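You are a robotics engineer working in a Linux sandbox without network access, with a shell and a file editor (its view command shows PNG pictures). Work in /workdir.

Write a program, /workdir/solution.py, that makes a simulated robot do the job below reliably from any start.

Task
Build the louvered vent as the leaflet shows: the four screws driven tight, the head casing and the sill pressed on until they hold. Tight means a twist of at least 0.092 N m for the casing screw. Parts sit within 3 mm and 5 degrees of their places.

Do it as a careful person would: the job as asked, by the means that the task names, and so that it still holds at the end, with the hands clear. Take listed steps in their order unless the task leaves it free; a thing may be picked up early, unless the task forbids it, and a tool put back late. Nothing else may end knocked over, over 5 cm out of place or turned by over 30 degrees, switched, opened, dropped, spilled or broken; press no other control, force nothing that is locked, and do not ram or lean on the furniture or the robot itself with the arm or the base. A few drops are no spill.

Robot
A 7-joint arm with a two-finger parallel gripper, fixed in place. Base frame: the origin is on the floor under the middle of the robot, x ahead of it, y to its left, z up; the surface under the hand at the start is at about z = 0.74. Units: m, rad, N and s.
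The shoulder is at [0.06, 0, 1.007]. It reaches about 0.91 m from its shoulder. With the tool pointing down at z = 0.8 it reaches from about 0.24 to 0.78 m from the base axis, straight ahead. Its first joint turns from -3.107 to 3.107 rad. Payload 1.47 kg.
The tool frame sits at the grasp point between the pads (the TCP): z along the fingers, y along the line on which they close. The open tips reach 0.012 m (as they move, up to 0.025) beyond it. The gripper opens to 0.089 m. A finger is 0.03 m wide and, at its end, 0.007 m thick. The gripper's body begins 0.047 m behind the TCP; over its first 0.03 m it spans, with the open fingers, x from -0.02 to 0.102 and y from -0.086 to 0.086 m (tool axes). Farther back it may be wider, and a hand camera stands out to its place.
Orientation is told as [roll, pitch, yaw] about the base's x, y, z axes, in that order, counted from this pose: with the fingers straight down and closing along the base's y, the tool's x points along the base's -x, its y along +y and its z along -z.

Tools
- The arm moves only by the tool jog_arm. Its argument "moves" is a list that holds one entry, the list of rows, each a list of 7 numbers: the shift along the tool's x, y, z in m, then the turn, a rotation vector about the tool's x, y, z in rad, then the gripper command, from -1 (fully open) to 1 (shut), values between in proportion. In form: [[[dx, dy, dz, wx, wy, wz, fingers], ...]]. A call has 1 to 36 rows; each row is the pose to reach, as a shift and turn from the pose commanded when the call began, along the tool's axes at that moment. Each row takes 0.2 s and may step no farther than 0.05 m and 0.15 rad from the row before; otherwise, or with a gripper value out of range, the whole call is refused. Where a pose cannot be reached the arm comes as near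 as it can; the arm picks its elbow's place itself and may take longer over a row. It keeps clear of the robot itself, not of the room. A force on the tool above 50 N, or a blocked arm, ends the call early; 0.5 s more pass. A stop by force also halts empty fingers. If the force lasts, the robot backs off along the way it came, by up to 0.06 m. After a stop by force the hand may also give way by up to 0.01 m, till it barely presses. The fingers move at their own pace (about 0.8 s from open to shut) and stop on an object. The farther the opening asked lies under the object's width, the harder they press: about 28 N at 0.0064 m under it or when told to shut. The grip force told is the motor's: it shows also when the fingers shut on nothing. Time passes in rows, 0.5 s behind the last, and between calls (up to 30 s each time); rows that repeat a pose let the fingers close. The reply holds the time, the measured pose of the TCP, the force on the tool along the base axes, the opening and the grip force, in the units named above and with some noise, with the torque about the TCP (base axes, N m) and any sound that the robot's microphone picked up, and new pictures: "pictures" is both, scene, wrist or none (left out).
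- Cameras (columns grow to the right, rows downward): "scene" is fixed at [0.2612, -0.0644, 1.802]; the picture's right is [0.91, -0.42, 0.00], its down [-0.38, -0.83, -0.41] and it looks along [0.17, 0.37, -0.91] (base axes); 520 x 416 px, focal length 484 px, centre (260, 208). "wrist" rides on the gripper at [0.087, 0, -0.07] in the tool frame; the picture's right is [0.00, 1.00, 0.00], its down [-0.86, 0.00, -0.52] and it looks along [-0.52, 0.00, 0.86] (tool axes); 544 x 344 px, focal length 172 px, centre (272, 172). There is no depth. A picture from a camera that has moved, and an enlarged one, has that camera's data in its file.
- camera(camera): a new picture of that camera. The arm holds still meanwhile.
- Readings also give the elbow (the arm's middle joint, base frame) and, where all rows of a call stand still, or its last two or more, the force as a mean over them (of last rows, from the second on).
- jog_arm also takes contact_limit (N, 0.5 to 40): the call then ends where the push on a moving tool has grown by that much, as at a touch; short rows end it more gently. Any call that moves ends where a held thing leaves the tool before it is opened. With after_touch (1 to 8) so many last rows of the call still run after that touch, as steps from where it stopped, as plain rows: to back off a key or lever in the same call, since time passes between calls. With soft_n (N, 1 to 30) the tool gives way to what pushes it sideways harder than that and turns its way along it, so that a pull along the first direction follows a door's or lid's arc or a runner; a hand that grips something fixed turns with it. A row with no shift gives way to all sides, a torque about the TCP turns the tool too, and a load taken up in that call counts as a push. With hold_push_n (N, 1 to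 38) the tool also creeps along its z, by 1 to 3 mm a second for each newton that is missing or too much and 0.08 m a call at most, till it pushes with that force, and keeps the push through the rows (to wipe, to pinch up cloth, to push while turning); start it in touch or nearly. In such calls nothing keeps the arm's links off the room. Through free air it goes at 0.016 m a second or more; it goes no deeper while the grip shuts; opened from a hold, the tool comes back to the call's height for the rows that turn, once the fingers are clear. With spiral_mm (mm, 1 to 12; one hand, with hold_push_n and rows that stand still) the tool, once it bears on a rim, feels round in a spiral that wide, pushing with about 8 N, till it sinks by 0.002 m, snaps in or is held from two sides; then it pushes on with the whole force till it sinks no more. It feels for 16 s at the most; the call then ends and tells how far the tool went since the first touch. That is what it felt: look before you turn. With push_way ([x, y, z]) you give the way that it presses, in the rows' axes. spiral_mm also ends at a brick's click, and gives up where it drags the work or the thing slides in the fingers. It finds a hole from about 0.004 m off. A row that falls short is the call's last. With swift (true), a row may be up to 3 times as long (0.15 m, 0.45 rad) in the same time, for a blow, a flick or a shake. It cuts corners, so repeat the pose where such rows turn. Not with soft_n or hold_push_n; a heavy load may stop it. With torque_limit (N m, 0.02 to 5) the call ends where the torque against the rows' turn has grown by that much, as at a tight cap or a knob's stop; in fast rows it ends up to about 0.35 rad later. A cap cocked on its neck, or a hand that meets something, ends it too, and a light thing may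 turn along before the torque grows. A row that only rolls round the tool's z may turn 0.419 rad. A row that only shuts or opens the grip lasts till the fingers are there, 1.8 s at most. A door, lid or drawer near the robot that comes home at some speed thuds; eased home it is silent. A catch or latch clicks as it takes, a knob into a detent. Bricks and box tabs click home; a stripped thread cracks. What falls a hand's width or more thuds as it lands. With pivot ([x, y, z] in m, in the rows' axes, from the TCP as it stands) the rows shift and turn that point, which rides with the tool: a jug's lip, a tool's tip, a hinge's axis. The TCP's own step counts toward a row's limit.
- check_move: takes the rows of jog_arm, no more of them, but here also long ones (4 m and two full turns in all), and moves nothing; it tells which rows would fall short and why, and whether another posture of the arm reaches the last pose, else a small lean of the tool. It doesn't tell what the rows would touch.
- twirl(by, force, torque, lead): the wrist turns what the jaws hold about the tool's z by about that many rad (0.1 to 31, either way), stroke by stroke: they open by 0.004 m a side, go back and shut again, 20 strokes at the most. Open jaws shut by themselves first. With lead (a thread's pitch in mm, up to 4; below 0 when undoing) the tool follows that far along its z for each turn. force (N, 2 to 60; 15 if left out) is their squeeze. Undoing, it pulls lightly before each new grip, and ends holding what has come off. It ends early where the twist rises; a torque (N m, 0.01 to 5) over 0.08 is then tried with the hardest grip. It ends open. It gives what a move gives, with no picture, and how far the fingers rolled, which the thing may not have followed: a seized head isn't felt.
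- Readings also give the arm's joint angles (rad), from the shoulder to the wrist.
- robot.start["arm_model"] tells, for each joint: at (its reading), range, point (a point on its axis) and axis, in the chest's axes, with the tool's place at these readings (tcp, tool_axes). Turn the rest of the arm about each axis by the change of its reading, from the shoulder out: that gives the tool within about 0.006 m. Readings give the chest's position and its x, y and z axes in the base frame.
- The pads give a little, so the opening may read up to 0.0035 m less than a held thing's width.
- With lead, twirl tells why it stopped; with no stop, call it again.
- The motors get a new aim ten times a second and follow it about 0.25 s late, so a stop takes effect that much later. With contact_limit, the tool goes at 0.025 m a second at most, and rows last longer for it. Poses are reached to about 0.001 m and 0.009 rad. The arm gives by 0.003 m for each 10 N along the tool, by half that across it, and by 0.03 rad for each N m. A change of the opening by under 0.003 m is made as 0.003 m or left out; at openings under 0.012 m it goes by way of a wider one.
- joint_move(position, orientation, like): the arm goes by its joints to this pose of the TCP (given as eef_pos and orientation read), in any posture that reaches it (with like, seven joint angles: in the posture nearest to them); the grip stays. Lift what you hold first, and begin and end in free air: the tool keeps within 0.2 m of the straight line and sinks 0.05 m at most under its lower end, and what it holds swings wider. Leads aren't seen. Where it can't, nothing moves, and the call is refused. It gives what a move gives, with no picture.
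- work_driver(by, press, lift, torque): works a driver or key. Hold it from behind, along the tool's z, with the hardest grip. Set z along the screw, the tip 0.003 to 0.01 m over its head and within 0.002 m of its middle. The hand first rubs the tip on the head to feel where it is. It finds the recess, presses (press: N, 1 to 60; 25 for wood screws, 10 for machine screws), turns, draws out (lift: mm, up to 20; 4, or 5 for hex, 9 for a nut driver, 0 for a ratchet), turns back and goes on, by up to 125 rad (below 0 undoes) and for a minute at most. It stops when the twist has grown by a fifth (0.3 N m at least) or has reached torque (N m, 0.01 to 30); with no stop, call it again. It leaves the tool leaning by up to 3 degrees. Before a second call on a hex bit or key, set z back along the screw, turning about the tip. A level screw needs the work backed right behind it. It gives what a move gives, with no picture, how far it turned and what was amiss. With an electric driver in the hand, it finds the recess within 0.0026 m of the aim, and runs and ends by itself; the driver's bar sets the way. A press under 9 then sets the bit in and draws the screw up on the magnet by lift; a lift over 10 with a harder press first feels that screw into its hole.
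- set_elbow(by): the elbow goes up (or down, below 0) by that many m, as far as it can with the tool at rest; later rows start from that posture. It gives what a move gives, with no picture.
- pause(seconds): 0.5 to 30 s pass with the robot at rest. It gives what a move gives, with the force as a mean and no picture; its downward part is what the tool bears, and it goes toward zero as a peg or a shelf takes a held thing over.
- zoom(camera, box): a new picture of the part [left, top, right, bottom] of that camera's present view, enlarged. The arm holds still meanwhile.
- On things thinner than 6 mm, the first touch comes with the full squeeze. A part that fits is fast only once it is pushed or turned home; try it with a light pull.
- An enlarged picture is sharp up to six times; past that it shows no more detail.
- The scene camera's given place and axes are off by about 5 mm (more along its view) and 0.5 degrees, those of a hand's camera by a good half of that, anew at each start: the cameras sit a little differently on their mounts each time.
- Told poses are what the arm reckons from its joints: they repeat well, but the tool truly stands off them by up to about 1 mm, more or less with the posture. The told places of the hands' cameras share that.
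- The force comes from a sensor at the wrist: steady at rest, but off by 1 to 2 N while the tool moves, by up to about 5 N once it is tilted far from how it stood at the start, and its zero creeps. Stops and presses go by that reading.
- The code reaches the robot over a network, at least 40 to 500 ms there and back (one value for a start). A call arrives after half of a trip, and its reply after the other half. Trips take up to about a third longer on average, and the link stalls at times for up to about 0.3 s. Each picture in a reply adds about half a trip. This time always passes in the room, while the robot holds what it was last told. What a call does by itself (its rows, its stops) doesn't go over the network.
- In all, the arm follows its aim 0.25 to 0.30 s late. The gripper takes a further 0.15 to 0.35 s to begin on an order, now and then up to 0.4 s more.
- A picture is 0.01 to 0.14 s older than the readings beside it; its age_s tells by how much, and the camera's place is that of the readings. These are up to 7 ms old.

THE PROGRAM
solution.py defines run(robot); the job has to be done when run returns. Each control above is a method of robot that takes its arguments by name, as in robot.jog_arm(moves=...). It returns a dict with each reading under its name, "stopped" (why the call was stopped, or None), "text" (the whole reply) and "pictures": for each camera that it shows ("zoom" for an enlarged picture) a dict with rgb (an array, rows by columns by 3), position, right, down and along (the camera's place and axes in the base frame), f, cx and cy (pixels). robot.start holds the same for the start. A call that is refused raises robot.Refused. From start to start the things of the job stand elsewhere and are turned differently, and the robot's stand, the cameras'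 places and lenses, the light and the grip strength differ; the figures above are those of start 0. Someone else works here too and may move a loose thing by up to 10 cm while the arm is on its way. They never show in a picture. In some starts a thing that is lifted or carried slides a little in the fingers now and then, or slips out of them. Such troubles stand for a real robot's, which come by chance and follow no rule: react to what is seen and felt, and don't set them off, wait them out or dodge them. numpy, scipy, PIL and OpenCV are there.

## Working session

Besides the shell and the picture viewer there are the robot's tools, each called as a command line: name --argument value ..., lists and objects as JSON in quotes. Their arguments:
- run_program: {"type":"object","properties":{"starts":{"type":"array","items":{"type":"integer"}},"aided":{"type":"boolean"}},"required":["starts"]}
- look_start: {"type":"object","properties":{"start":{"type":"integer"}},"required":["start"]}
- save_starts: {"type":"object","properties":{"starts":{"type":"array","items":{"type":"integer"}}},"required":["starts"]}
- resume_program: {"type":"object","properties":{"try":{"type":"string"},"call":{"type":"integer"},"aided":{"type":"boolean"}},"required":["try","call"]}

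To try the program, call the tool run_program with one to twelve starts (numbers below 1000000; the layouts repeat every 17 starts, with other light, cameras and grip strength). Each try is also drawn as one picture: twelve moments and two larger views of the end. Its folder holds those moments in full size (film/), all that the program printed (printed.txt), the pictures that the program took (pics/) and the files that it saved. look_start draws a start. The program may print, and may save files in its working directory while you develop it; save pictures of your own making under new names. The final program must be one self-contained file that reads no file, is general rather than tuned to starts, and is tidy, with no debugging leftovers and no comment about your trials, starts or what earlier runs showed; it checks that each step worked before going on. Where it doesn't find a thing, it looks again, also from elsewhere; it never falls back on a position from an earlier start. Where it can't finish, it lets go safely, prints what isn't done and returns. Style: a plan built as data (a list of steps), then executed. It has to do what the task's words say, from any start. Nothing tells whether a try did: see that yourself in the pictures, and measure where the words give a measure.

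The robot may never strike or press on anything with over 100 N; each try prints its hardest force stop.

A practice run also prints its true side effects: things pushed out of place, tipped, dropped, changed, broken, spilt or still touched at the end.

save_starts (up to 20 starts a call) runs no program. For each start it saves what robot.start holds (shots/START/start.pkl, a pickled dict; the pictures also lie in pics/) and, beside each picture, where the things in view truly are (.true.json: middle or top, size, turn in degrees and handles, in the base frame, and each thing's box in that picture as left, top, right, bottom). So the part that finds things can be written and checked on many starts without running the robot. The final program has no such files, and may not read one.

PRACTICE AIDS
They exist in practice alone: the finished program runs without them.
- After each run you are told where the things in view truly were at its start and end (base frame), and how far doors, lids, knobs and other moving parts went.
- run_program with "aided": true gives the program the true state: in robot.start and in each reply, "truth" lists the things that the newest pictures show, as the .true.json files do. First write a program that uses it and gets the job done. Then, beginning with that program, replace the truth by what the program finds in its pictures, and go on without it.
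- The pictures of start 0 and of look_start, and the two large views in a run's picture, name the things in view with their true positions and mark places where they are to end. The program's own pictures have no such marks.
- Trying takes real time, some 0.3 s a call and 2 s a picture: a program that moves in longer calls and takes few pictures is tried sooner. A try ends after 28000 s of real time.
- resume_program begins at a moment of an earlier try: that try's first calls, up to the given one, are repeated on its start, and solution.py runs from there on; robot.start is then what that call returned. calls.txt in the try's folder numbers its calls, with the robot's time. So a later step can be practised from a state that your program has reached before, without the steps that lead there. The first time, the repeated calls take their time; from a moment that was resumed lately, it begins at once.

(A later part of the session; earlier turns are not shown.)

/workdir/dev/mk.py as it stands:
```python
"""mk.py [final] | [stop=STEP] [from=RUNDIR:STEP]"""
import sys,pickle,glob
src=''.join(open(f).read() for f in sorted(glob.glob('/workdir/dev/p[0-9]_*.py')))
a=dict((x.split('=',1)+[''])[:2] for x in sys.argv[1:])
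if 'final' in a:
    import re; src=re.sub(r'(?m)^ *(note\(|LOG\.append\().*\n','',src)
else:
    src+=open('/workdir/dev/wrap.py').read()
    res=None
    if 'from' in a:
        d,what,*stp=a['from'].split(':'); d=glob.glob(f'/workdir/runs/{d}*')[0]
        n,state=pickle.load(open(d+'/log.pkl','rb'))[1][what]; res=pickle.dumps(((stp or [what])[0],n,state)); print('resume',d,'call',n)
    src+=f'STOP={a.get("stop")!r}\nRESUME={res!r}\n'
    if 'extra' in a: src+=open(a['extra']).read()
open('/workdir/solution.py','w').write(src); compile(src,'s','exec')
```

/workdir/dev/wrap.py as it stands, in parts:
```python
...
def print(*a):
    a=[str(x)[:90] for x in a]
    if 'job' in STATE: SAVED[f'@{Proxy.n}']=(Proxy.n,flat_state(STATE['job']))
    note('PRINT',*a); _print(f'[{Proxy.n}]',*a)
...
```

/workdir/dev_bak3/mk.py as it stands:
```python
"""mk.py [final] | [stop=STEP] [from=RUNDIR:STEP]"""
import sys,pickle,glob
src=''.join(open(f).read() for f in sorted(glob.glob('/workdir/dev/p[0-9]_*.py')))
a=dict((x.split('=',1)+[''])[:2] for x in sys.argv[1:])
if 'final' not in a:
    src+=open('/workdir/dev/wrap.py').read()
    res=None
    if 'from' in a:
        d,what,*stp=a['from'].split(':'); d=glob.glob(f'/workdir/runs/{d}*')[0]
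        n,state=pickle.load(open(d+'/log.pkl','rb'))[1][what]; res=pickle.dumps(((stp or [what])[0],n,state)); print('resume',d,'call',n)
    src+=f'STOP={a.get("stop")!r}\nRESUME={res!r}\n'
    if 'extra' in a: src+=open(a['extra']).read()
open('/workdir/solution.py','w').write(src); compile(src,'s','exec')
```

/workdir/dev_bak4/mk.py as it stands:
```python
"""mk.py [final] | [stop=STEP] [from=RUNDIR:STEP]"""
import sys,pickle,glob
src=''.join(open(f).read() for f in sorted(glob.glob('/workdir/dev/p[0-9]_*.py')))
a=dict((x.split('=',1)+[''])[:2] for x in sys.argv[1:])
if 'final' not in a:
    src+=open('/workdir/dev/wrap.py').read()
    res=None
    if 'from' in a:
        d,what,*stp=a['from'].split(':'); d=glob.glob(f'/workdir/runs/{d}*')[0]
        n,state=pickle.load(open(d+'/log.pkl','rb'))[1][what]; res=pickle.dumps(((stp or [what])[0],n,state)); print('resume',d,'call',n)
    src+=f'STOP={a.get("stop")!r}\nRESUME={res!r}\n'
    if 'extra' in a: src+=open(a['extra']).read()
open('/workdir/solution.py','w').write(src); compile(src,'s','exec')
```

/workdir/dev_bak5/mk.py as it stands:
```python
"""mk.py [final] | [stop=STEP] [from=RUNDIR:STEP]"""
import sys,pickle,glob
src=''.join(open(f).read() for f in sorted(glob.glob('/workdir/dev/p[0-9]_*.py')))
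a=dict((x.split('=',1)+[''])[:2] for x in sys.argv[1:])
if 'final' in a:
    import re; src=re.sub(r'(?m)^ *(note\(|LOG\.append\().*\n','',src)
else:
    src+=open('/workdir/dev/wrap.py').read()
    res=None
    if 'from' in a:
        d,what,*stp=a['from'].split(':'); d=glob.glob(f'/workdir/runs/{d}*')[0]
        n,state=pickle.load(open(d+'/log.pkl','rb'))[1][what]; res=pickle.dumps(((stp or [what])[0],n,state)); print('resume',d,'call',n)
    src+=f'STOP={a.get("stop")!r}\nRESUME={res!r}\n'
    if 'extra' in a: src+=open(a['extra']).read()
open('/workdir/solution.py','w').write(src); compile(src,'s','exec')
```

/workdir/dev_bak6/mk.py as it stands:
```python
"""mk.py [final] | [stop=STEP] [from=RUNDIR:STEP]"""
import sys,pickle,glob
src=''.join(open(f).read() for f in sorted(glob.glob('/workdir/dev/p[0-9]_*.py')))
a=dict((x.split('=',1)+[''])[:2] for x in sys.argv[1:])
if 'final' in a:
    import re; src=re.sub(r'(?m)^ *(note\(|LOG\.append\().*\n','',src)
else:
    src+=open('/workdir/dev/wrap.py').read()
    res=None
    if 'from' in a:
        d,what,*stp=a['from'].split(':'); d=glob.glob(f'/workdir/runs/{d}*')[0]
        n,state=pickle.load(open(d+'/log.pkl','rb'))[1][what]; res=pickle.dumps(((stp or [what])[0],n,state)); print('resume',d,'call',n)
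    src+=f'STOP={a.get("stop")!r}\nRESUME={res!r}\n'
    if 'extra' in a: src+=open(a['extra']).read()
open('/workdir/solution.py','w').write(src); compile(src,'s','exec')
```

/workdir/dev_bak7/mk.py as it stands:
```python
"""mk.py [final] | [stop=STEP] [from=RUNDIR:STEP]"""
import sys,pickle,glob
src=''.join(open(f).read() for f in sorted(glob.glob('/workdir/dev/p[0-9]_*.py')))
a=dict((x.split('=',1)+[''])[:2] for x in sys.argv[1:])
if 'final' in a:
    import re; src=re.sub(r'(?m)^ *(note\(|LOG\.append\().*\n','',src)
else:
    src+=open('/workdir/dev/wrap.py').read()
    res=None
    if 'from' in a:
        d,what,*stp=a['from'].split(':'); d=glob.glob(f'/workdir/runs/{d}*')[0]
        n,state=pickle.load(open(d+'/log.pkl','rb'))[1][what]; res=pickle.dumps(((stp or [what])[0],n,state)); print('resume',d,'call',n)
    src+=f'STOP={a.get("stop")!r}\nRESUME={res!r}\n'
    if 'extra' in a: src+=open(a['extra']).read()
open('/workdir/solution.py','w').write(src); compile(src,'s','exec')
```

```bash
cd /workdir && ls runs/091_start111/pics | grep png | tail -42 | tr '\n' ' '; sed -n 176,345p runs/091_start111/calls.txt | cut -c1-60 | awk '{printf "%s %s %s; ", $1,$2,$4}'; ls runs/091_start111/film; python3 - <<'EOF'
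from PIL import Image, ImageDraw
import glob
fs=[f for f in sorted(glob.glob('/workdir/runs/091_start111/pics/*_zoom.png')) if int(f.split('/')[-1][:3])>200]
W=4;s=330
im=Image.new('RGB',(W*s*1,((len(fs[:16])+W-1)//W)*s*3//4))
for i,f in enumerate(fs[:16]):
    a=Image.open(f).convert('RGB'); a.thumbnail((s,s*3//4)); ImageDraw.Draw(a).text((2,2),f.split('/')[-1],fill='yellow'); im.paste(a,(i%W*s,i//W*s*3//4))
im.save('/workdir/pics/a.png')
EOF
```

```text
047_zoom.png 048_zoom.png 049_zoom.png 050_zoom.png 053_zoom.png 054_zoom.png 055_zoom.png 056_zoom.png 059_zoom.png 061_zoom.png 106_zoom.png 107_zoom.png 109_zoom.png 110_zoom.png 213_zoom.png 217_zoom.png 221_zoom.png 224_zoom.png 238_zoom.png 242_zoom.png 247_zoom.png 249_zoom.png 270_zoom.png 272_zoom.png 277_zoom.png 280_zoom.png 286_zoom.png 290_zoom.png 296_zoom.png 298_zoom.png 312_zoom.png 314_zoom.png 320_zoom.png 322_zoom.png 343_zoom.png 345_zoom.png 351_zoom.png 353_zoom.png 359_zoom.png 361_zoom.png 368_zoom.png 370_zoom.png 176 357.9 jog_arm; 177 365.6 jog_arm; 178 366.0 zoom; 179 373.3 jog_arm; 180 377.6 jog_arm; 181 377.9 zoom; 182 384.6 jog_arm; 183 389.5 jog_arm; 184 391.0 jog_arm; 185 391.3 zoom; 186 397.2 jog_arm; 187 397.5 zoom; 188 405.6 jog_arm; 189 409.5 jog_arm; 190 412.0 jog_arm; 191 414.1 jog_arm; 192 416.8 jog_arm; 193 417.9 jog_arm; 194 419.6 jog_arm; 195 421.0 jog_arm; 196 428.0 jog_arm; 197 429.7 jog_arm; 198 431.6 joint_move; 199 433.1 jog_arm; 200 433.4 zoom; 201 440.8 jog_arm; 202 445.0 jog_arm; 203 445.4 zoom; 204 452.0 jog_arm; 205 457.1 jog_arm; 206 459.1 joint_move; 207 460.6 jog_arm; 208 460.9 zoom; 209 466.8 jog_arm; 210 467.1 zoom; 211 477.5 jog_arm; 212 482.6 jog_arm; 213 485.1 jog_arm; 214 487.3 jog_arm; 215 490.4 jog_arm; 216 491.5 jog_arm; 217 492.9 jog_arm; 218 494.0 jog_arm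; 219 495.0 jog_arm; 220 496.7 jog_arm; 221 498.0 jog_arm; 222 499.6 jog_arm; 223 500.8 jog_arm; 224 502.5 jog_arm; 225 503.6 jog_arm; 226 505.2 jog_arm; 227 506.7 jog_arm; 228 509.6 jog_arm; 229 510.0 zoom; 230 512.9 jog_arm; 231 513.2 zoom; 232 519.9 jog_arm; 233 524.8 jog_arm; 234 527.0 joint_move; 235 528.4 jog_arm; 236 528.8 zoom; 237 534.6 jog_arm; 238 535.0 zoom; 239 541.4 jog_arm; 240 542.5 jog_arm; 241 548.3 jog_arm; 242 550.1 joint_move; 243 551.6 jog_arm; 244 551.9 zoom; 245 554.8 jog_arm; 246 556.6 joint_move; 247 558.0 jog_arm; 248 558.4 zoom; 249 565.1 jog_arm; 250 570.0 jog_arm; 251 571.9 joint_move; 252 573.4 jog_arm; 253 573.7 zoom; 254 579.6 jog_arm; 255 580.0 zoom; 256 589.7 jog_arm; 257 594.0 jog_arm; 258 595.5 jog_arm; 259 598.2 jog_arm; 260 600.0 jog_arm; 261 601.9 jog_arm; 262 603.1 jog_arm; 263 604.7 jog_arm; 264 606.2 jog_arm; 265 614.4 jog_arm; 266 616.3 jog_arm; 267 617.8 jog_arm; 268 618.1 zoom; 269 621.0 jog_arm; 270 621.3 zoom; 271 628.0 jog_arm; 272 632.9 jog_arm; 273 634.7 joint_move; 274 636.2 jog_arm; 275 636.5 zoom; 276 642.4 jog_arm; 277 642.7 zoom; 278 648.7 jog_arm; 279 652.8 jog_arm; 280 655.2 jog_arm; 281 657.5 jog_arm; 282 661.0 jog_arm; 283 663.1 jog_arm; 284 665.1 jog_arm; 285 667.0 jog_arm; 286 668.5 jog_arm; 287 669.5 jog_arm; 288 670.9 jog_arm; 289 672.0 jog_arm; 290 673.7 jog_arm; 291 675.0 jog_arm; 292 676.2 jog_arm; 293 677.5 jog_arm; 294 679.1 jog_arm; 295 680.6 jog_arm; 296 684.1 jog_arm; 297 684.5 zoom; 298 687.3 jog_arm; 299 687.6 zoom; 300 694.3 jog_arm; 301 700.0 jog_arm; 302 702.8 joint_move; 303 704.3 jog_arm; 304 704.6 zoom; 305 710.5 jog_arm; 306 710.8 zoom; 307 717.0 jog_arm; 308 718.0 jog_arm; 309 723.9 jog_arm; 310 725.8 joint_move; 311 727.2 jog_arm; 312 727.6 zoom; 313 730.4 jog_arm; 314 730.8 zoom; 315 737.5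 jog_arm; 316 742.4 jog_arm; 317 743.6 jog_arm; 318 746.7 joint_move; 319 748.4 jog_arm; 320 748.7 zoom; 321 754.7 jog_arm; 322 755.0 zoom; 323 761.1 jog_arm; 324 765.2 jog_arm; 325 767.7 jog_arm; 326 769.9 jog_arm; 327 773.1 jog_arm; 328 775.3 jog_arm; 329 777.4 jog_arm; 330 779.2 jog_arm; 331 780.6 jog_arm; 332 781.7 jog_arm; 333 783.0 jog_arm; 334 784.1 jog_arm; 335 785.8 jog_arm; 336 787.1 jog_arm; 337 788.6 jog_arm; 338 789.8 jog_arm; 339 791.5 jog_arm; 340 792.7 jog_arm; 00_0s.png
01_30s.png
02_83s.png
03_106s.png
04_134s.png
05_189s.png
06_239s.png
07_333s.png
08_420s.png
09_535s.png
10_737s.png
11_793s.png
```

View /workdir/pics/a.png

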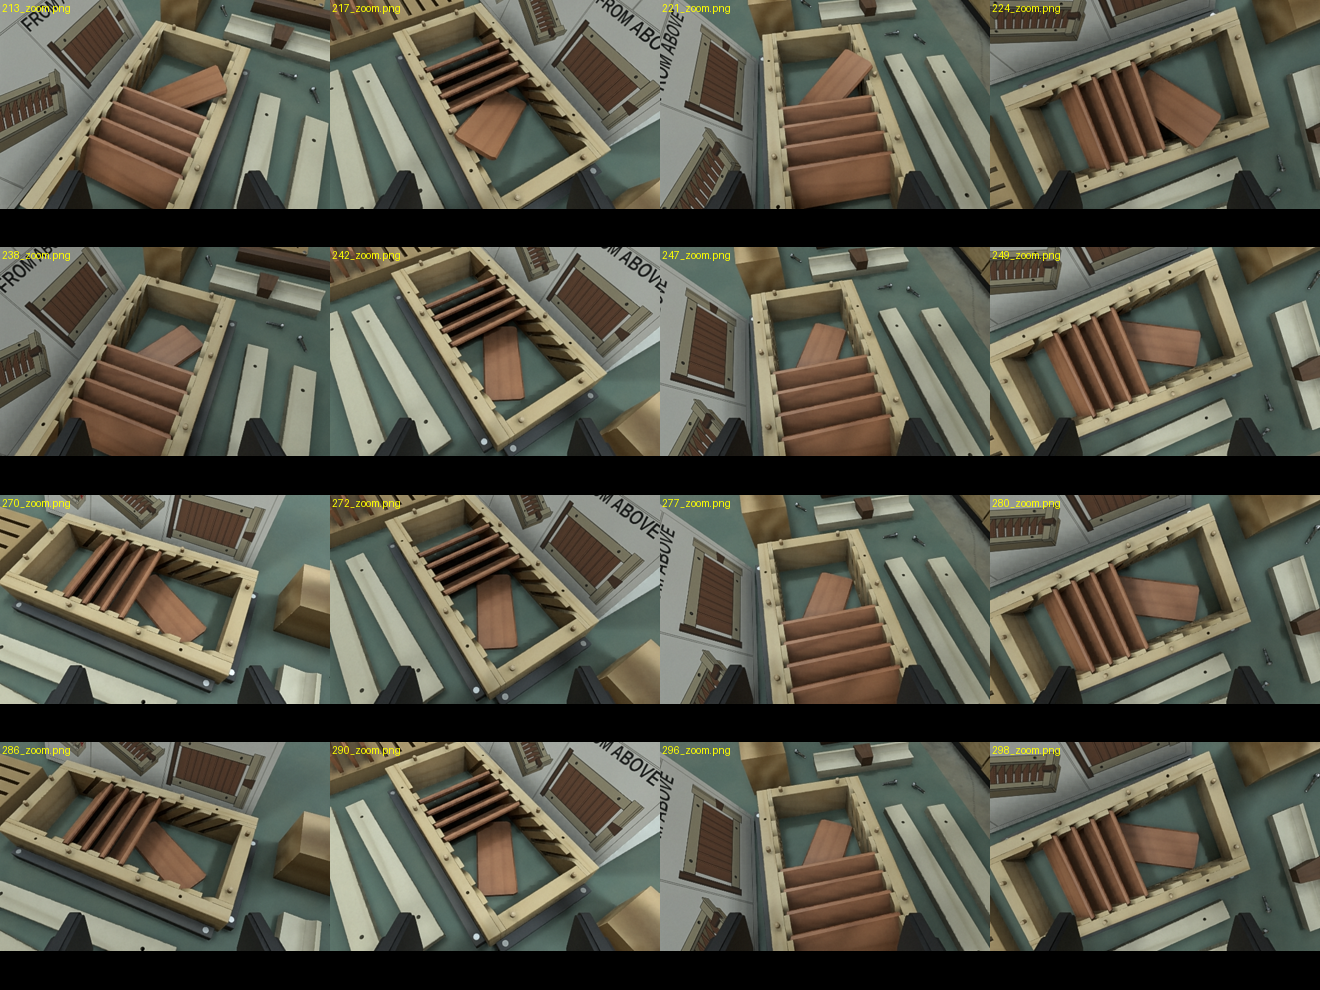

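```bash
cd /workdir && python3 - <<'EOF'
from PIL import Image
a=Image.open('/workdir/runs/091_start111/film/07_333s.png'); print(a.size)
w,h=a.size
a.crop((int(w*.2),int(h*.15),int(w*.7),int(h*.7))).resize((1000,880),Image.LANCZOS).save('/workdir/pics/a.png')
EOF
cat dev/p4_room.py | sed -n 140,441p
```

```text
(640, 400)
def spiral(spacing, count):
    """Level offsets that cover a disc evenly, from its middle outward."""
    return [0.55 * spacing * np.sqrt(k) * heading(2.4 * k) for k in range(count)]


class Worker:
    """Moves, looks, takes and lets go.

    hold is the pose of the held part in the tool's axes; source is its pose and its ground when it was taken.
    leads are the places at which parts were seen, and astray the place at which each was last lost.
    """

    def __init__(self, robot):
        self.arm = Arm(robot)
        self.eye = Eye(self.arm)
        self.room = Room()
        self.table = TABLE
        self.leads = defaultdict(list)
        self.part = self.hold = self.source = self.grip_gap = self.ground = None
        self.astray, self.tried = {}, []
        self.faults = Trouble, robot.Refused, ValueError, cv2.error

    def on_table(self, point):
        return np.r_[point[:2], self.table]

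    def _spheres(self, pose, q, gap):
        """The hand, the held part, and the outer forearm wherever the arm may choose to put its elbow."""
        _, shoulder, _, elbow, _, wrist, _ = self.arm.model.forward(q)[1]
        elbows = [wrist + turn(unit(wrist - shoulder) * swing) @ (elbow - wrist) for swing in (-0.6, 0, 0.6)]
        hand, forearm = hand_spheres(gap), np.vstack([np.linspace(wrist, end, 7)[:5] for end in elbows])
        forearm = forearm[np.linalg.norm((forearm - shoulder)[:, :2], axis=1) > 0.2]
        load = self.hold @ self.part.bulk if self.part else np.empty((0, 3))
        return (np.r_[pose @ hand[:, :3], forearm, pose @ load],
                np.r_[hand[:, 3], np.full(len(forearm), 0.06), np.zeros(len(load))])

    def room_for(self, points, radii, skip=()):
        """The room that some spheres leave to the known things, and to the small ones on the table."""
        if self.ground is None or "litter" in skip:
            return self.room.clearance(points, radii, skip), np.inf
        unseen = ~self.ground.shows_empty(points, radii)
        things = min(self.room.clearance(points, radii, ["litter", "leaflet", *skip]),
                     self.room.clearance(points, np.where(unseen, radii, -1), only="leaflet"))
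        return things, self.ground.clearance(points, radii)

    def clearance(self, pose, q=None):
        q = self.arm.model.posture(pose) if q is None else q
        return -1.0 if q is None else min(self.room_for(*self._spheres(pose, q, self.arm.gap)))

    def merit(self, pose, gap=None, skip=(), margin=0.01):
        """1 for a pose that is easy to reach and well clear of things, 0 or less for one that won't do."""
        q = self.arm.model.posture(pose) if pose.z[2] < -0.3 else None
        ease = self.arm.model.ease(q)
        if ease <= 0:
            return -1.0
        things, litter = self.room_for(*self._spheres(pose, q, gap or self.arm.gap), skip)
        return min(1.0, ease / 0.35, things / margin, litter / (3 * MM))

    def nearness(self, goal, start=None):
        """1 if the joints need not turn on the way to a pose, and the less the more they do."""
        q = self.arm.q if start is None else self.arm.model.posture(start)
        return np.exp(-np.abs(self.arm.model.posture(goal) - q).sum() / 20)

    def choose(self, options, what, merit=None):
        choice = best_of(options, merit or self.merit)
        if choice is None:
            raise Trouble(f"no way to {what}")
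        return choice

    def untried(self, grip):
        """Whether a grip is unlike those that have failed in this step."""
        return not any(np.all(np.less(grip.gap_to(tried), (0.012, 0.3))) for tried in self.tried)

    def glide(self, *poses, **options):
        try:
            self.arm.glide(poses, **options)
        finally:
            self.check_hold()

    def travel(self, goal):
        """Go to a pose through free air. An empty hand stops on the way if the arm's posture has drifted."""
        way = self._way_to(goal)
        if self.part:
            return self.glide(*way, goal)
        self.glide(*way)
        for _ in range(5):
            postures = self.arm.unwinding()
            if not len(postures):
                break
            if min(self.clearance(self.arm.model.forward(q)[0], q) for q in postures) > 0.025:
                self.arm.unwind()
                break
            higher = self.arm.raised(self.arm.aim, self.arm.aim.p[2] + 0.06)
            if min(self.merit(higher), self.merit(higher.toward(self.arm.aim, 0.5))) <= 0:
                break
            self.glide(higher)
        if max(self.arm.aim.gap_to(goal)) > 2 * MM:
            self.glide(*self._way_to(goal), goal)

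    def _way_to(self, goal):
        """A safe way to a place above a pose: a direct one, else by way of a place high up before the robot."""
        start, model = self.arm.aim, self.arm.model
        if self.clearance(goal) < 0:
            raise Trouble("there is no room for the hand")
        for margin in (SLIDE if self.part else 15 * MM, 8 * MM):
            way = self._direct_way(start, goal, margin)
            if way:
                return way
            hub = self.on_table(model.shoulder) + 0.42 * heading(model.outward((start.p + goal.p) / 2)) + 0.36 * Z
            for stop in (Pose(hub, start.R), Pose(hub, goal.R), Pose(hub, start.toward(goal, 0.5).R)):
                if self.merit(stop) > 0.3:
                    legs = self._direct_way(start, stop, margin), self._direct_way(stop, goal, margin)
                    if all(legs):
                        return [*legs[0], stop, *legs[1]]
        raise Trouble("no free way for the arm")

    def _direct_way(self, start, goal, margin):
        """The lowest way from above one pose to above another that keeps a margin, or None."""
        ends = self.clearance(start), self.clearance(goal)
        need = np.clip(min(ends) - 2 * MM, 3 * MM, margin)
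        for level, rise in product((True, False) if self.part else (False,), RISES):
            for way in self.arm.routes(start, goal, self.table + rise, level):
                legs = (start.toward(way[0], 0.5), goal.toward(way[-1], 0.5))
                if (all(self.clearance(pose) >= need for pose in way)
                        and all(self.clearance(leg) > min(need, end - MM) for leg, end in zip(legs, ends))):
                    return way
        return None

    def look_down(self, target, distance, yaw=None, slant=0.0):
        """Bring the camera over a target, as near as can be to the way asked."""
        yaw = self.arm.model.outward(target) if yaw is None else yaw
        options = [(abs(swing) / 3 + abs(tip) + 2 * more,
                    self.eye.aimed(target, yaw + swing, slant + tip, distance + more))
                   for swing in (0, 0.4, -0.4, 0.8, -0.8, 1.4, -1.4) for tip in (0, 0.15, -0.15, 0.3, 0.5)
                   for more in (0, 0.06, 0.12)]
        self.travel(self.choose(options, "look there"))

    def feel(self, goal, limit=4, step=0.045):
        """Move till the hand meets something. Tells how far short of the goal it ended."""
        way = unit(goal.p - self.arm.aim.p)
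        self.arm.move(goal, step=step, contact_limit=limit)
        self.check_hold()
        return (goal.p - self.arm.tool.p) @ way

    def shut_on(self, part, hold, width, leeway):
        """Shut the fingers, and tell whether they hold something of about a width."""
        before = self.arm.gap
        if abs(self.arm.set_gap(0) - width) < leeway:
            self.part, self.hold, self.grip_gap = part, hold, self.arm.gap
            self.source = self.arm.tool @ hold, self.ground
            return True
        note("   closed to", self.arm.gap * 1000)
        self.arm.set_gap(before)
        return False

    def check_hold(self):
        """Tell from the opening whether the held part is still there."""
        if self.part and "left the tool" in (self.arm.reply["stopped"] or ""):
            self.arm.set_gap(0)
        if self.part and self.arm.gap < min(0.4 * self.grip_gap, self.grip_gap - 2 * MM):
            lost, self.part = self.part, None
            self.lose(lost, self.arm.tool @ self.hold @ lost.middle)
            raise Trouble(f"the {lost.name} slipped out of the fingers")

    def lose(self, part, point):
        self.astray[part] = self.on_table(point)
        self.leads[part].insert(0, self.astray[part])

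    def note_ground(self, view, spot, part, pose):
        """Note what lies on the table round a spot, beside a part and the known things."""
        self.ground = Ground(view, spot, self.room.low_boxes() + [pose @ corners for _, corners in part.pieces])

    def decoys(self, points, alike):
        """Which points lie in mid-air, in known things that look like a part, or where the leaflet may show it."""
        heights = points[:, 2] - self.table
        printed = (self.room.things["leaflet"][0].local(points)[:, 1] > 0) & (heights > 0.02)
        return printed | (heights > 0.1) | (self.room.distances(points, only=alike) < MM)

    def survey(self, part, spot, alike, guesses):
        """Look at a spot from four sides for a part that lies anyhow. Gives its pose, or None."""
        outward, views = self.arm.model.outward(spot), []
        self.ground = None
        self.arm.set_gap(0.085)
        for swing, slant in ((0, 35), (80, 35), (-80, 35), (0, 0)):
            self.look_down(spot + 0.03 * Z, 0.3, outward + swing * DEG, slant * DEG)
            views.append(self.eye.look(spot + 0.03 * Z, 0.085 + part.half[0]))
        ways = [flat for _, flat in views[-1].search(part.faces, spot, 0.2, 3 * MM)] if part.faces else []
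        ways = [flat for flat in ways if not self.decoys((flat @ part.middle)[None], "frame")]
        lookout = Lookout(views, part, self.room, alike)
        pose, score = lookout.find(spot, 0.15, lambda points: self.decoys(points, alike), guesses)
        if part.faces:
            ways += part.restings(pose, self.table)
        fits = [fit_outline(views, part, way, ANYHOW, 4 * MM) for way in (pose, *ways)]
        pose, share = max(fits, key=lambda fit: fit[1] + 0.04 * fit[0].z[2])
        note("   FITS", [f"{fit[1]:.2f} {fit[0].z[2]:.1f}" for fit in fits])
        note("   SURVEY", part.name, score, share, self.frame.local(pose @ part.middle) * 1000, self.frame.R.T @ pose.R)
        LOG.append(dict(kind="fallen", n=Proxy.n, part=part.name, pose=PP(pose), spot=spot, state=flat_state(self)))
        if score < 0.25 or part.faces and share < 0.1:
            return None
        self.note_ground(views[-1], spot, part, pose)
        return pose

    def find_astray(self, part, where, alike, guesses):
        """The pose of a part that was dropped. If it is not where it fell, the places round about are searched."""
        for offset in ring(0.18, 6):
            spot = where + offset
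            for _ in range(3):
                pose = self.survey(part, spot, alike, guesses)
                if pose is None:
                    break
                spot, before = self.on_table(pose @ part.middle), spot
                if np.linalg.norm(spot - before) < 0.075:
                    self.astray[part] = spot
                    return pose
        raise Trouble(f"the {part.name} was not found again")

    def room_to_take(self, grip, gap):
        """The merit of a grip that the hand reaches along its fingers."""
        worth = 1.0
        for back in (0, 0.015, 0.04):
            if worth > 0:
                worth = min(worth, self.merit(grip - back * grip.z, gap, margin=1.5 * MM))
        return worth

    def draw_out(self, unloaded):
        """Lift the held part clear of what it lies among: first along its own plane, then up. A snag is not forced."""
        start, hand = self.arm.aim, hand_spheres(self.arm.gap)
        pose = start @ self.hold
        points = np.r_[pose @ self.part.grid(7 * MM), start @ hand[:, :3]]
        radii = np.r_[np.zeros(len(points) - len(hand)), hand[:, 3]]
        ways = [pose.R @ unit(way) for way in product((-1, 0, 1), [0], (-1, 0, 1)) if any(way)]

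        def rubbing(shift):
            steps = np.r_[np.linspace(0, shift, 2 + int(np.linalg.norm(shift) / 0.006)),
                          np.linspace(shift + 5 * MM * Z, shift + 0.06 * Z, 12)]
            apart = self.room.distances((points + steps[:, None]).reshape(-1, 3), ["litter", "leaflet"])
            return np.maximum(0, radii - apart.reshape(len(steps), -1)).sum() + np.linalg.norm(shift) / 2

        shifts = [3 * MM * Z] + [far * way for way in ways if way[2] > -0.2 for far in (0.02, 0.045, 0.075, 0.11)]
        for shift in sorted(shifts, key=rubbing)[:4]:
            note("   draw out", self.frame.R.T @ shift * 1000, rubbing(shift), self.arm.force - unloaded)
            for goal in (start + shift, start + shift + 0.075 * Z):
                strain = max(0, (self.arm.force - unloaded) @ unit(goal.p - self.arm.aim.p))
                if self.feel(goal, 3 + strain) > 3 * MM:
                    break
            else:
                return
            self.feel(start + 0.1 * MM * Z)
        self.let_go(self.grip_gap + 9 * MM)
        self.glide(start - 0.04 * start.z)
        raise Trouble("the part is caught where it lies")

    def gauge(self, place):
        """Touch the held part down at a pose where it will rest, to learn how far it has slid in the fingers."""
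        goal = place @ self.hold.inv()
        self.glide(goal + SLIDE * Z)
        slid = self.feel(goal - 4 * MM * Z, 3, 3 * MM) - 4 * MM
        self.hold = (goal + slid * Z).inv() @ place
        self.rise(4 * MM)

    def lay_down(self, pose, gap):
        """Lower the held part toward a pose till it touches, let go, and draw the fingers back."""
        goal = pose @ self.hold.inv()
        self.travel(goal + min(SLIDE, self.part.height) * Z)
        self.feel(goal - 3 * MM * Z, 2.5, 2 * MM)
        self.let_go(gap)
        self.glide(self.arm.aim + 0.01 * Z - 0.035 * self.arm.aim.z)

    def drag(self, part, pose, normal, shifts, freedom):
        """Slide a part with the fingertips on its upper face, to where it has more freedom.

        shifts: (cost, point of the touch, shift) to choose from.
        """
        body, down = pose @ part.grid(6 * MM), -unit(normal + Z)
        least = np.minimum(self.room_for(body, 0), 0) - 2 * MM

        def merit(option):
            touch, shift = option
            if any(np.any(self.room_for(body + share * shift, 0) < least) for share in np.linspace(0.2, 1, 5)):
                return -1.0
            worth = min(self.merit(touch + share * shift, MM, margin=2 * MM) for share in (0, 0.5, 1))
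            return worth > 0 and worth * freedom(shift)

        options = []
        for (cost, point, shift), turned in product(shifts, np.arange(4) * np.pi / 2):
            touch = Pose(point - (finger_reach(0) + 3 * MM) * down, axes_from(down, heading(pose.yaw + turned)))
            options.append((cost + np.linalg.norm(shift) + 0.05 * abs(np.sin(turned)), (touch, shift)))
        touch, shift = self.choose(options, f"take or shift the {part.name}", merit)
        note("   DRAG", self.frame.R.T @ shift * 1000, merit((touch, shift)))
        self.arm.set_gap(0)
        with self.room.having("stray", pose, part.box):
            self.travel(touch - 0.03 * touch.z)
        self.feel(touch + 8 * MM * touch.z, 2, 3 * MM)
        self.arm.move(self.arm.aim + shift, step=4 * MM, hold_push_n=4, push_way=(touch.R.T @ -normal).tolist())
        self.arm.ease_off(0.04)
        self.astray[part] = self.on_table(pose @ part.middle + shift)

    def let_go(self, gap):
        self.part = None
        self.arm.set_gap(gap)

    def rise(self, height):
        self.glide(self.arm.aim + height * Z)
```

View /workdir/pics/a.png

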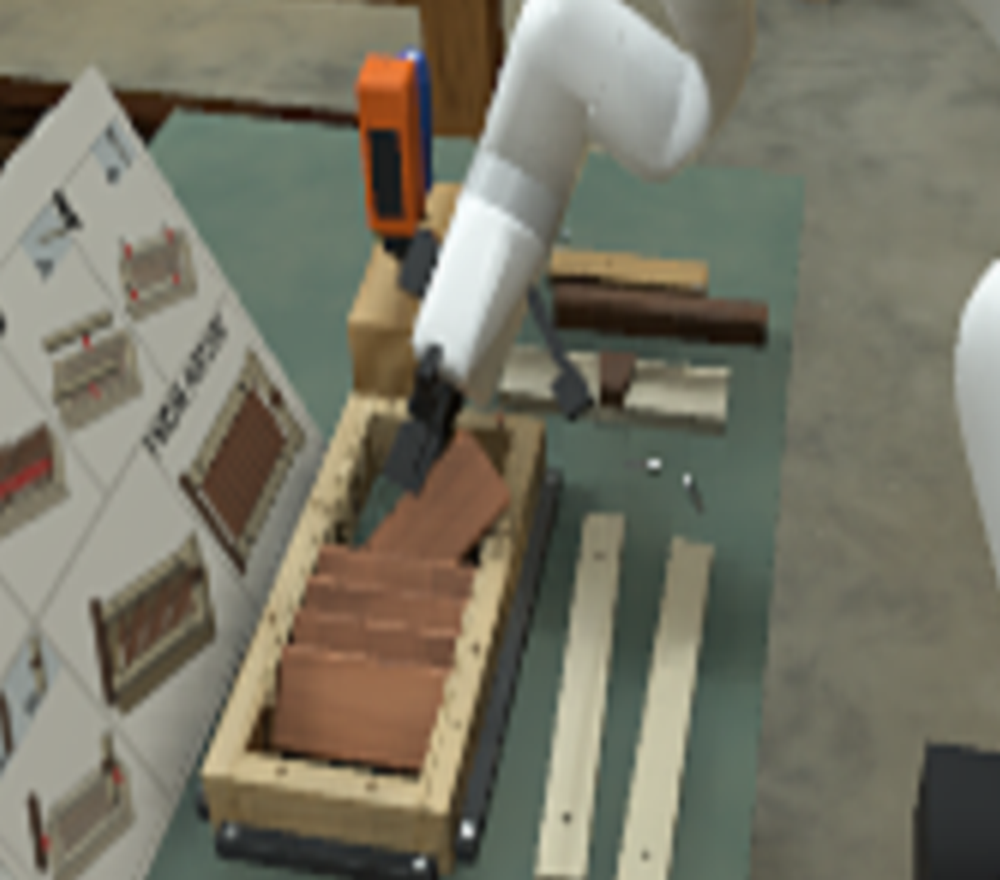

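```bash
cd /workdir && cp -r dev dev_bak8 && cd dev && python3 mk.py "stop=drive screw 1"
```

```text
(no output)
```

run_program --starts '[111,118]'

```text
start 111: the program ran to its end; ended at 953 s after 470 calls; force stops 0; side effects: none; picture: runs/092_start111/film.png
truly, at the start (base frame, m): louver slat middle [0.378, 0.15, 0.774], turned 0.0 degrees; louver slat middle [0.406, 0.15, 0.774], turned 0.0 degrees; louver slat middle [0.434, 0.15, 0.774], turned 0.0 degrees; louver slat middle [0.462, 0.15, 0.774], turned 0.0 degrees; louver slat middle [0.49, 0.15, 0.774], turned 0.0 degrees; louver slat middle [0.518, 0.15, 0.774], turned 0.0 degrees; louver slat middle [0.546, 0.15, 0.774], turned 0.0 degrees; louver slat middle [0.574, 0.15, 0.774], turned 0.0 degrees; louver slat middle [0.602, 0.15, 0.774], turned 0.0 degrees; side casing middle [0.346, -0.115, 0.746], turned -91.0 degrees; side casing middle [0.409, -0.129, 0.746], turned -87.0 degrees; head casing middle [0.43, -0.404, 0.755], turned -90.0 degrees; dark sill middle [0.402, -0.501, 0.753], turned 92.0 degrees; casing screw middle [0.348, -0.312, 0.743], turned -171.0 degrees; electric cross screwdriver middle [0.618, -0.418, 0.899], turned -88.0 degrees; way bar (green end pushed in: it drives in; red: o middle [0.613, -0.418, 0.848], slid to 0.005 (shut -0.005, open 0.005)
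truly, at the end (base frame, m): louver slat middle [0.555, -0.037, 0.767], turned 90.0 degrees; louver slat middle [0.556, -0.261, 0.767], turned 90.0 degrees; louver slat middle [0.555, -0.233, 0.767], turned -90.0 degrees; louver slat middle [0.555, -0.205, 0.767], turned -90.0 degrees; louver slat middle [0.555, -0.177, 0.767], turned -90.0 degrees; louver slat middle [0.555, -0.149, 0.767], turned -90.0 degrees; louver slat middle [0.555, -0.121, 0.767], turned -90.0 degrees; louver slat middle [0.556, -0.093, 0.767], turned -90.0 degrees; louver slat middle [0.555, -0.065, 0.767], turned -90.0 degrees; side casing middle [0.481, -0.15, 0.796], turned 90.0 degrees; side casing middle [0.629, -0.149, 0.796], turned 90.0 degrees; head casing middle [0.379, -0.39, 0.755], turned -92.0 degrees; dark sill middle [0.402, -0.501, 0.753], turned 92.0 degrees; casing screw middle [0.481, -0.254, 0.803], turned -51.0 degrees; casing screw middle [0.481, -0.044, 0.803], turned 125.0 degrees; casing screw middle [0.629, -0.254, 0.803], turned -123.0 degrees
truly, parts that move: way bar (green end pushed in: it drives in; red: o slides from -5 (shut) to 5 (open) mm: 5 at the start, 5 to 5 on the way, 5 at the end
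[388] stand screw 3: the screw slipped out of the fingers
[470] exit

start 118: the program ran to its end; ended at 910 s after 484 calls; force stops 0; side effects: none; picture: runs/092_start118/film.png
truly, at the start (base frame, m): louver slat middle [0.161, 0.515, 0.774], turned 45.0 degrees; louver slat middle [0.181, 0.535, 0.774], turned 45.0 degrees; louver slat middle [0.201, 0.554, 0.774], turned 45.0 degrees; louver slat middle [0.221, 0.574, 0.774], turned 45.0 degrees; louver slat middle [0.241, 0.594, 0.774], turned 45.0 degrees; louver slat middle [0.26, 0.614, 0.774], turned 45.0 degrees; louver slat middle [0.28, 0.634, 0.774], turned 45.0 degrees; louver slat middle [0.3, 0.653, 0.774], turned 45.0 degrees; louver slat middle [0.32, 0.673, 0.774], turned 45.0 degrees; side casing middle [0.312, 0.304, 0.746], turned -49.0 degrees; side casing middle [0.354, 0.383, 0.746], turned -45.0 degrees; head casing middle [0.582, 0.163, 0.755], turned -44.0 degrees; dark sill middle [0.643, 0.089, 0.753], turned -56.0 degrees; vent frame middle [0.499, 0.428, 0.769], turned -45.0 degrees
truly, at the end (base frame, m): louver slat middle [0.419, 0.508, 0.767], turned -45.0 degrees; louver slat middle [0.578, 0.35, 0.767], turned -45.0 degrees; louver slat middle [0.558, 0.37, 0.767], turned -45.0 degrees; louver slat middle [0.538, 0.389, 0.767], turned -45.0 degrees; louver slat middle [0.519, 0.409, 0.767], turned -45.0 degrees; louver slat middle [0.499, 0.429, 0.767], turned -45.0 degrees; louver slat middle [0.478, 0.448, 0.767], turned -45.0 degrees; louver slat middle [0.459, 0.468, 0.767], turned -45.0 degrees; louver slat middle [0.439, 0.488, 0.767], turned -45.0 degrees; side casing middle [0.446, 0.376, 0.796], turned -45.0 degrees; side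 casing middle [0.551, 0.481, 0.796], turned 135.0 degrees; head casing middle [0.582, 0.163, 0.755], turned -44.0 degrees; dark sill middle [0.643, 0.089, 0.753], turned -56.0 degrees; casing screw middle [0.477, 0.555, 0.803], turned -83.0 degrees; casing screw middle [0.521, 0.254, 0.743], turned -92.0 degrees; casing screw middle [0.372, 0.45, 0.803], turned -18.0 degrees
truly, parts that move: way bar (green end pushed in: it drives in; red: o slides from -5 (shut) to 5 (open) mm: 5 at the start, 5 to 5 on the way, 5 at the end; electric cross screwdriver shaft turns from 0 (shut) to 360 (open) degrees: -0 at the start, -0 to -0 on the way, -0 at the end
[218] far side casing: the side casing is no longer seen where it was
[361] stand screw 3: no way to take or shift the screw
[397] stand screw 4: no way to take or shift the screw
[412] stand screw 4: no way to take or shift the screw
[429] stand screw 4: no way to take or shift the screw
[434] stand screw 4: no way to take or shift the screw
[447] stand screw 4: no way to take or shift the screw
[460] stand screw 4: no way to take or shift the screw
[477] stand screw 4: no way to take or shift the screw
[482] stand screw 4: no way to take or shift the screw
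[484] Not done: stand screw 4, drive screw 1, drive screw 2, drive screw 3, drive screw 4, put the driver
```

```bash
cd /workdir && grep -n "" runs/092_start118/log.txt | sed -n '/== stand screw 3/,/\[434\]/p' | cut -d: -f2- | cut -c1-150 | grep -v "search thin steel \[('0.[12]" | head -60; cd dev; cat lg.py; S=1 python3 lg.py 2 092_start118 360 361
```

```text
[355] == stand screw 3 t 630.1
[359]    search thin steel [('0.43', 176, -224), ('0.38', 129, -111), ('0.29', 66, -91)]
[360]    fit screw share 1.00 at [ 128.7 -111.3    0. ] d [-0.   0.1  0. ] [0.  0.  0.5]
[360]    fit screw share 0.49 at [ 150.2 -102.9    0. ] d [ 0.  -0.2  0. ] [ 0.   0.  -0.1]
[361] PRINT stand screw 3: no way to take or shift the screw
[364]    search thin steel [('0.50', 174, -223), ('0.47', 129, -111), ('0.27', 204, -219)]
[365]    fit screw share 0.86 at [ 174.8 -223.7    0. ] d [ 0.4 -0.7  0. ] [0. 0. 0.]
[365]    fit screw share 0.50 at [ 197.6 -219.7    0. ] d [-0.6  0.4  0. ] [0.  0.  1.1]
[366]    PINCH 0.02 0.0 54.99999999999999
[369]    fit screw share 0.59 at [ 174.7 -224.1    0. ] d [-0.2 -0.4  0. ] [0.  0.  0.2]
[371]     jog_arm {'contact_limit': 2} stop: stopped in row 7: touch [] F [1.1, -0.8, 0.3] M [0.07, 0.08, -0.1] gap 0.0202 z 0.7664
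[371]    feel short 4.6 tcp [ 164.5 -225.2   27.8] q [ 0.8  0.3 -0.1  2.5 -1.5  0.9  2.7]
[373]    shut screw True 8.6 tool z [ 81.  13. -58.]
[377]    feel short -0.2 tcp [-87.8 -59.3  94.1] q [0.6 0.7 0.3 1.4 0.2 1.3 0.8]
[381]    fit screw head share 0.91 at [-104.9  -73.6   63. ] d [-0.3  0.1  0. ] [0. 0. 0.]
[381] == stand screw 4 t 684.7
[388]    search thin steel [('0.43', 128, -111), ('0.22', 114, -247), ('0.21', 188, -206), ('0.21', 157, -97)]
[395]    search thin steel [('0.42', 128, -111), ('0.29', 178, -46), ('0.28', 100, -92)]
[396]    fit screw share 1.00 at [ 128.9 -111.4    0. ] d [ 0.5 -1.   0. ] [0.  0.  0.8]
[396]    fit screw share 0.48 at [ 150.3 -102.8    0. ] d [-0.6  0.6  0. ] [0.  0.  0.9]
[397] PRINT stand screw 4: no way to take or shift the screw
[403]    search thin steel [('0.43', 127, -111), ('0.33', 76, -92), ('0.33', 45, -93), ('0.26', 106, -90)]
[404]    search thin steel [('0.34', 71, -237), ('0.29', 101, -240), ('0.20', 227, -228), ('0.19', 261, -229)]
[410]    search thin steel [('0.39', 127, -111), ('0.28', 177, -70), ('0.28', 100, -92)]
[411]    fit screw share 1.00 at [ 128.8 -111.5    0. ] d [ 1.3 -0.5  0. ] [0.  0.  0.9]
[411]    fit screw share 0.45 at [ 150.1 -102.9    0. ] d [-1.3  0.2  0. ] [0.  0.  0.9]
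[412] PRINT stand screw 4: no way to take or shift the screw
[419]    search thin steel [('0.41', 129, -112), ('0.22', 266, -230), ('0.22', 263, -28), ('0.22', 227, -31)]
[422]    search thin steel [('0.43', 129, -111), ('0.30', 137, -202), ('0.25', 96, -92), ('0.24', 64, -91)]
[427]    search thin steel [('0.41', 127, -112), ('0.28', 105, -92), ('0.28', 3, -93)]
[428]    fit screw share 1.00 at [ 128.8 -111.7    0. ] d [ 1.5 -0.1  0. ] [0.  0.  1.1]
[428]    fit screw share 0.45 at [ 150.1 -103.1    0. ] d [-1.4 -0.4  0. ] [0.  0.  0.8]
[429] PRINT stand screw 4: no way to take or shift the screw
[432]    search thin steel [('0.44', 129, -112), ('0.27', 155, -92), ('0.23', 273, -231)]
[433]    fit screw share 0.97 at [ 129.  -111.7    0. ] d [-0.3  0.7  0. ] [0.  0.  0.2]
[433]    fit screw share 0.51 at [ 150.5 -103.6    0. ] d [ 0.3 -0.4  0. ] [ 0.   0.  -0.9]
[434] PRINT stand screw 4: no way to take or shift the screw
import sys,glob,json,pickle,time; sys.path.insert(0,'/workdir/dev')
from u import *
for f in sorted(glob.glob('/workdir/dev/p[0-9]_*.py')): exec(open(f).read())
np.set_printoptions(precision=1,suppress=True,linewidth=200)
PARTS={v.name:v for v in list(globals().values()) if isinstance(v,Part)}
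class Run:
    def __init__(s,name):
        s.d=sorted(glob.glob(f'/workdir/runs/{name}*'),key=len)[0]; s.log,s.saved=pickle.load(open(s.d+'/log.pkl','rb'))
        fs=sorted([f for f in glob.glob(s.d+'/pics/*.png') if not f.split('/')[-1].startswith('000')],key=lambda f:int(f.split('/')[-1].split('_')[0]))
        vs=[e for e in s.log if e['kind']=='view']; s.file=dict(zip([e['n'] for e in vs],fs[len(fs)-len(vs):])); s.views={e['n']:e for e in vs}
    def view(s,n):
        e=s.views[n]; f=s.file[n]; P=json.load(open(f[:-3]+'json')); P['rgb']=np.array(Image.open(f).convert('RGB'))
        return View(P,Pose(*e['told']).inv()@Pose(*e['cam']),e['table'],e['hand'])
    def of(s,kind,**k): return [e for e in s.log if e['kind']==kind and all(e.get(a)==b for a,b in k.items())]
    def truth(s,n,name): return [t for t in s.views[n]['truth'] or [] if name in t['name']]
    def pic(s,n):
        v=s.view(n); im=v.rgb.copy()
        for e in s.log:
            if e['n']!=n: continue
            if e['kind']=='fit':
                draw(v,PARTS[e['part']],Pose(*e['out']),im); cv2.putText(im,'%.2f'%e['share'],(4,34),0,0.5,(255,255,0),1)
            if e['kind']=='hole' and e['pixel'] is not None: cv2.drawMarker(im,tuple(np.int32(e['pixel']+0.5)),(255,0,255),0,7)
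            if e['kind']=='search':
                for a,p in e['found']:
                    q=np.int32(v.project(Pose(*p)@(e['faces'][0][1]*MM*Z))); cv2.circle(im,tuple(q),9,(255,0,255),1); cv2.putText(im,'%.2f'%a,tuple(q+8),0,0.4,(255,255,0),1)
        cv2.putText(im,f"{n} {s.views[n]['step']}",(4,16),0,0.5,(255,255,0),1)
        return im
def draw(v,part,pose,im=None,col=(255,0,255)):
    im=v.rgb.copy() if im is None else im
    for m,p,n in v._outline(part,pose):
        for q in v.project(pose@p): cv2.circle(im,(int(round(q[0])),int(round(q[1]))),0,col,-1)
    return im
if __name__=='__main__' and len(sys.argv)>2:
    import os
    ims=[]
    for a in sys.argv[2:]:
        if '_' in a: r=Run(a)
        elif '-' in a: lo,hi=map(int,a.split('-')); ims+=[r.pic(n) for n in r.views if lo<=n<=hi]
        else: ims.append(r.pic(int(a)))
    sheet(ims,'/workdir/pics/a.png',int(sys.argv[1]),float(os.environ.get('S',1)))
def unflat(o):
    if isinstance(o,list): return [unflat(v) for v in o]
    if isinstance(o,tuple):
        if o[0]=='#part': return globals()[o[1]]
        if o[0]=='#robot': return None
        if o[0]=='#dd': return defaultdict(list,{unflat(k):unflat(v) for k,v in o[1]})
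        if o[0]=='#dict': return {unflat(k):unflat(v) for k,v in o[1]}
        if o[0]=='#tuple': return tuple(unflat(v) for v in o[1])
        x=object.__new__(globals()[o[1]]); x.__dict__.update({k:unflat(v) for k,v in o[2].items()}); return x
    return o
def state(run,step):
    j=unflat(Run(run).saved[step][1]); j.eye.arm=j.arm; return j
def why(j,pose,gap,skip=()):
    q=j.arm.model.posture(pose)
    if q is None: return 'unreachable'
    pts,rad=j._spheres(pose,q,gap); names=[n for n in j.room.things if not n.startswith(tuple(skip))]
    c={n:j.room.clearance(pts,rad,[m for m in j.room.things if not n.startswith(m)]) for n in names}
    n=min(c,key=c.get); return f'ease {j.arm.model.ease(q):.2f} {n} {c[n]*1000:.0f} q {q}'
```

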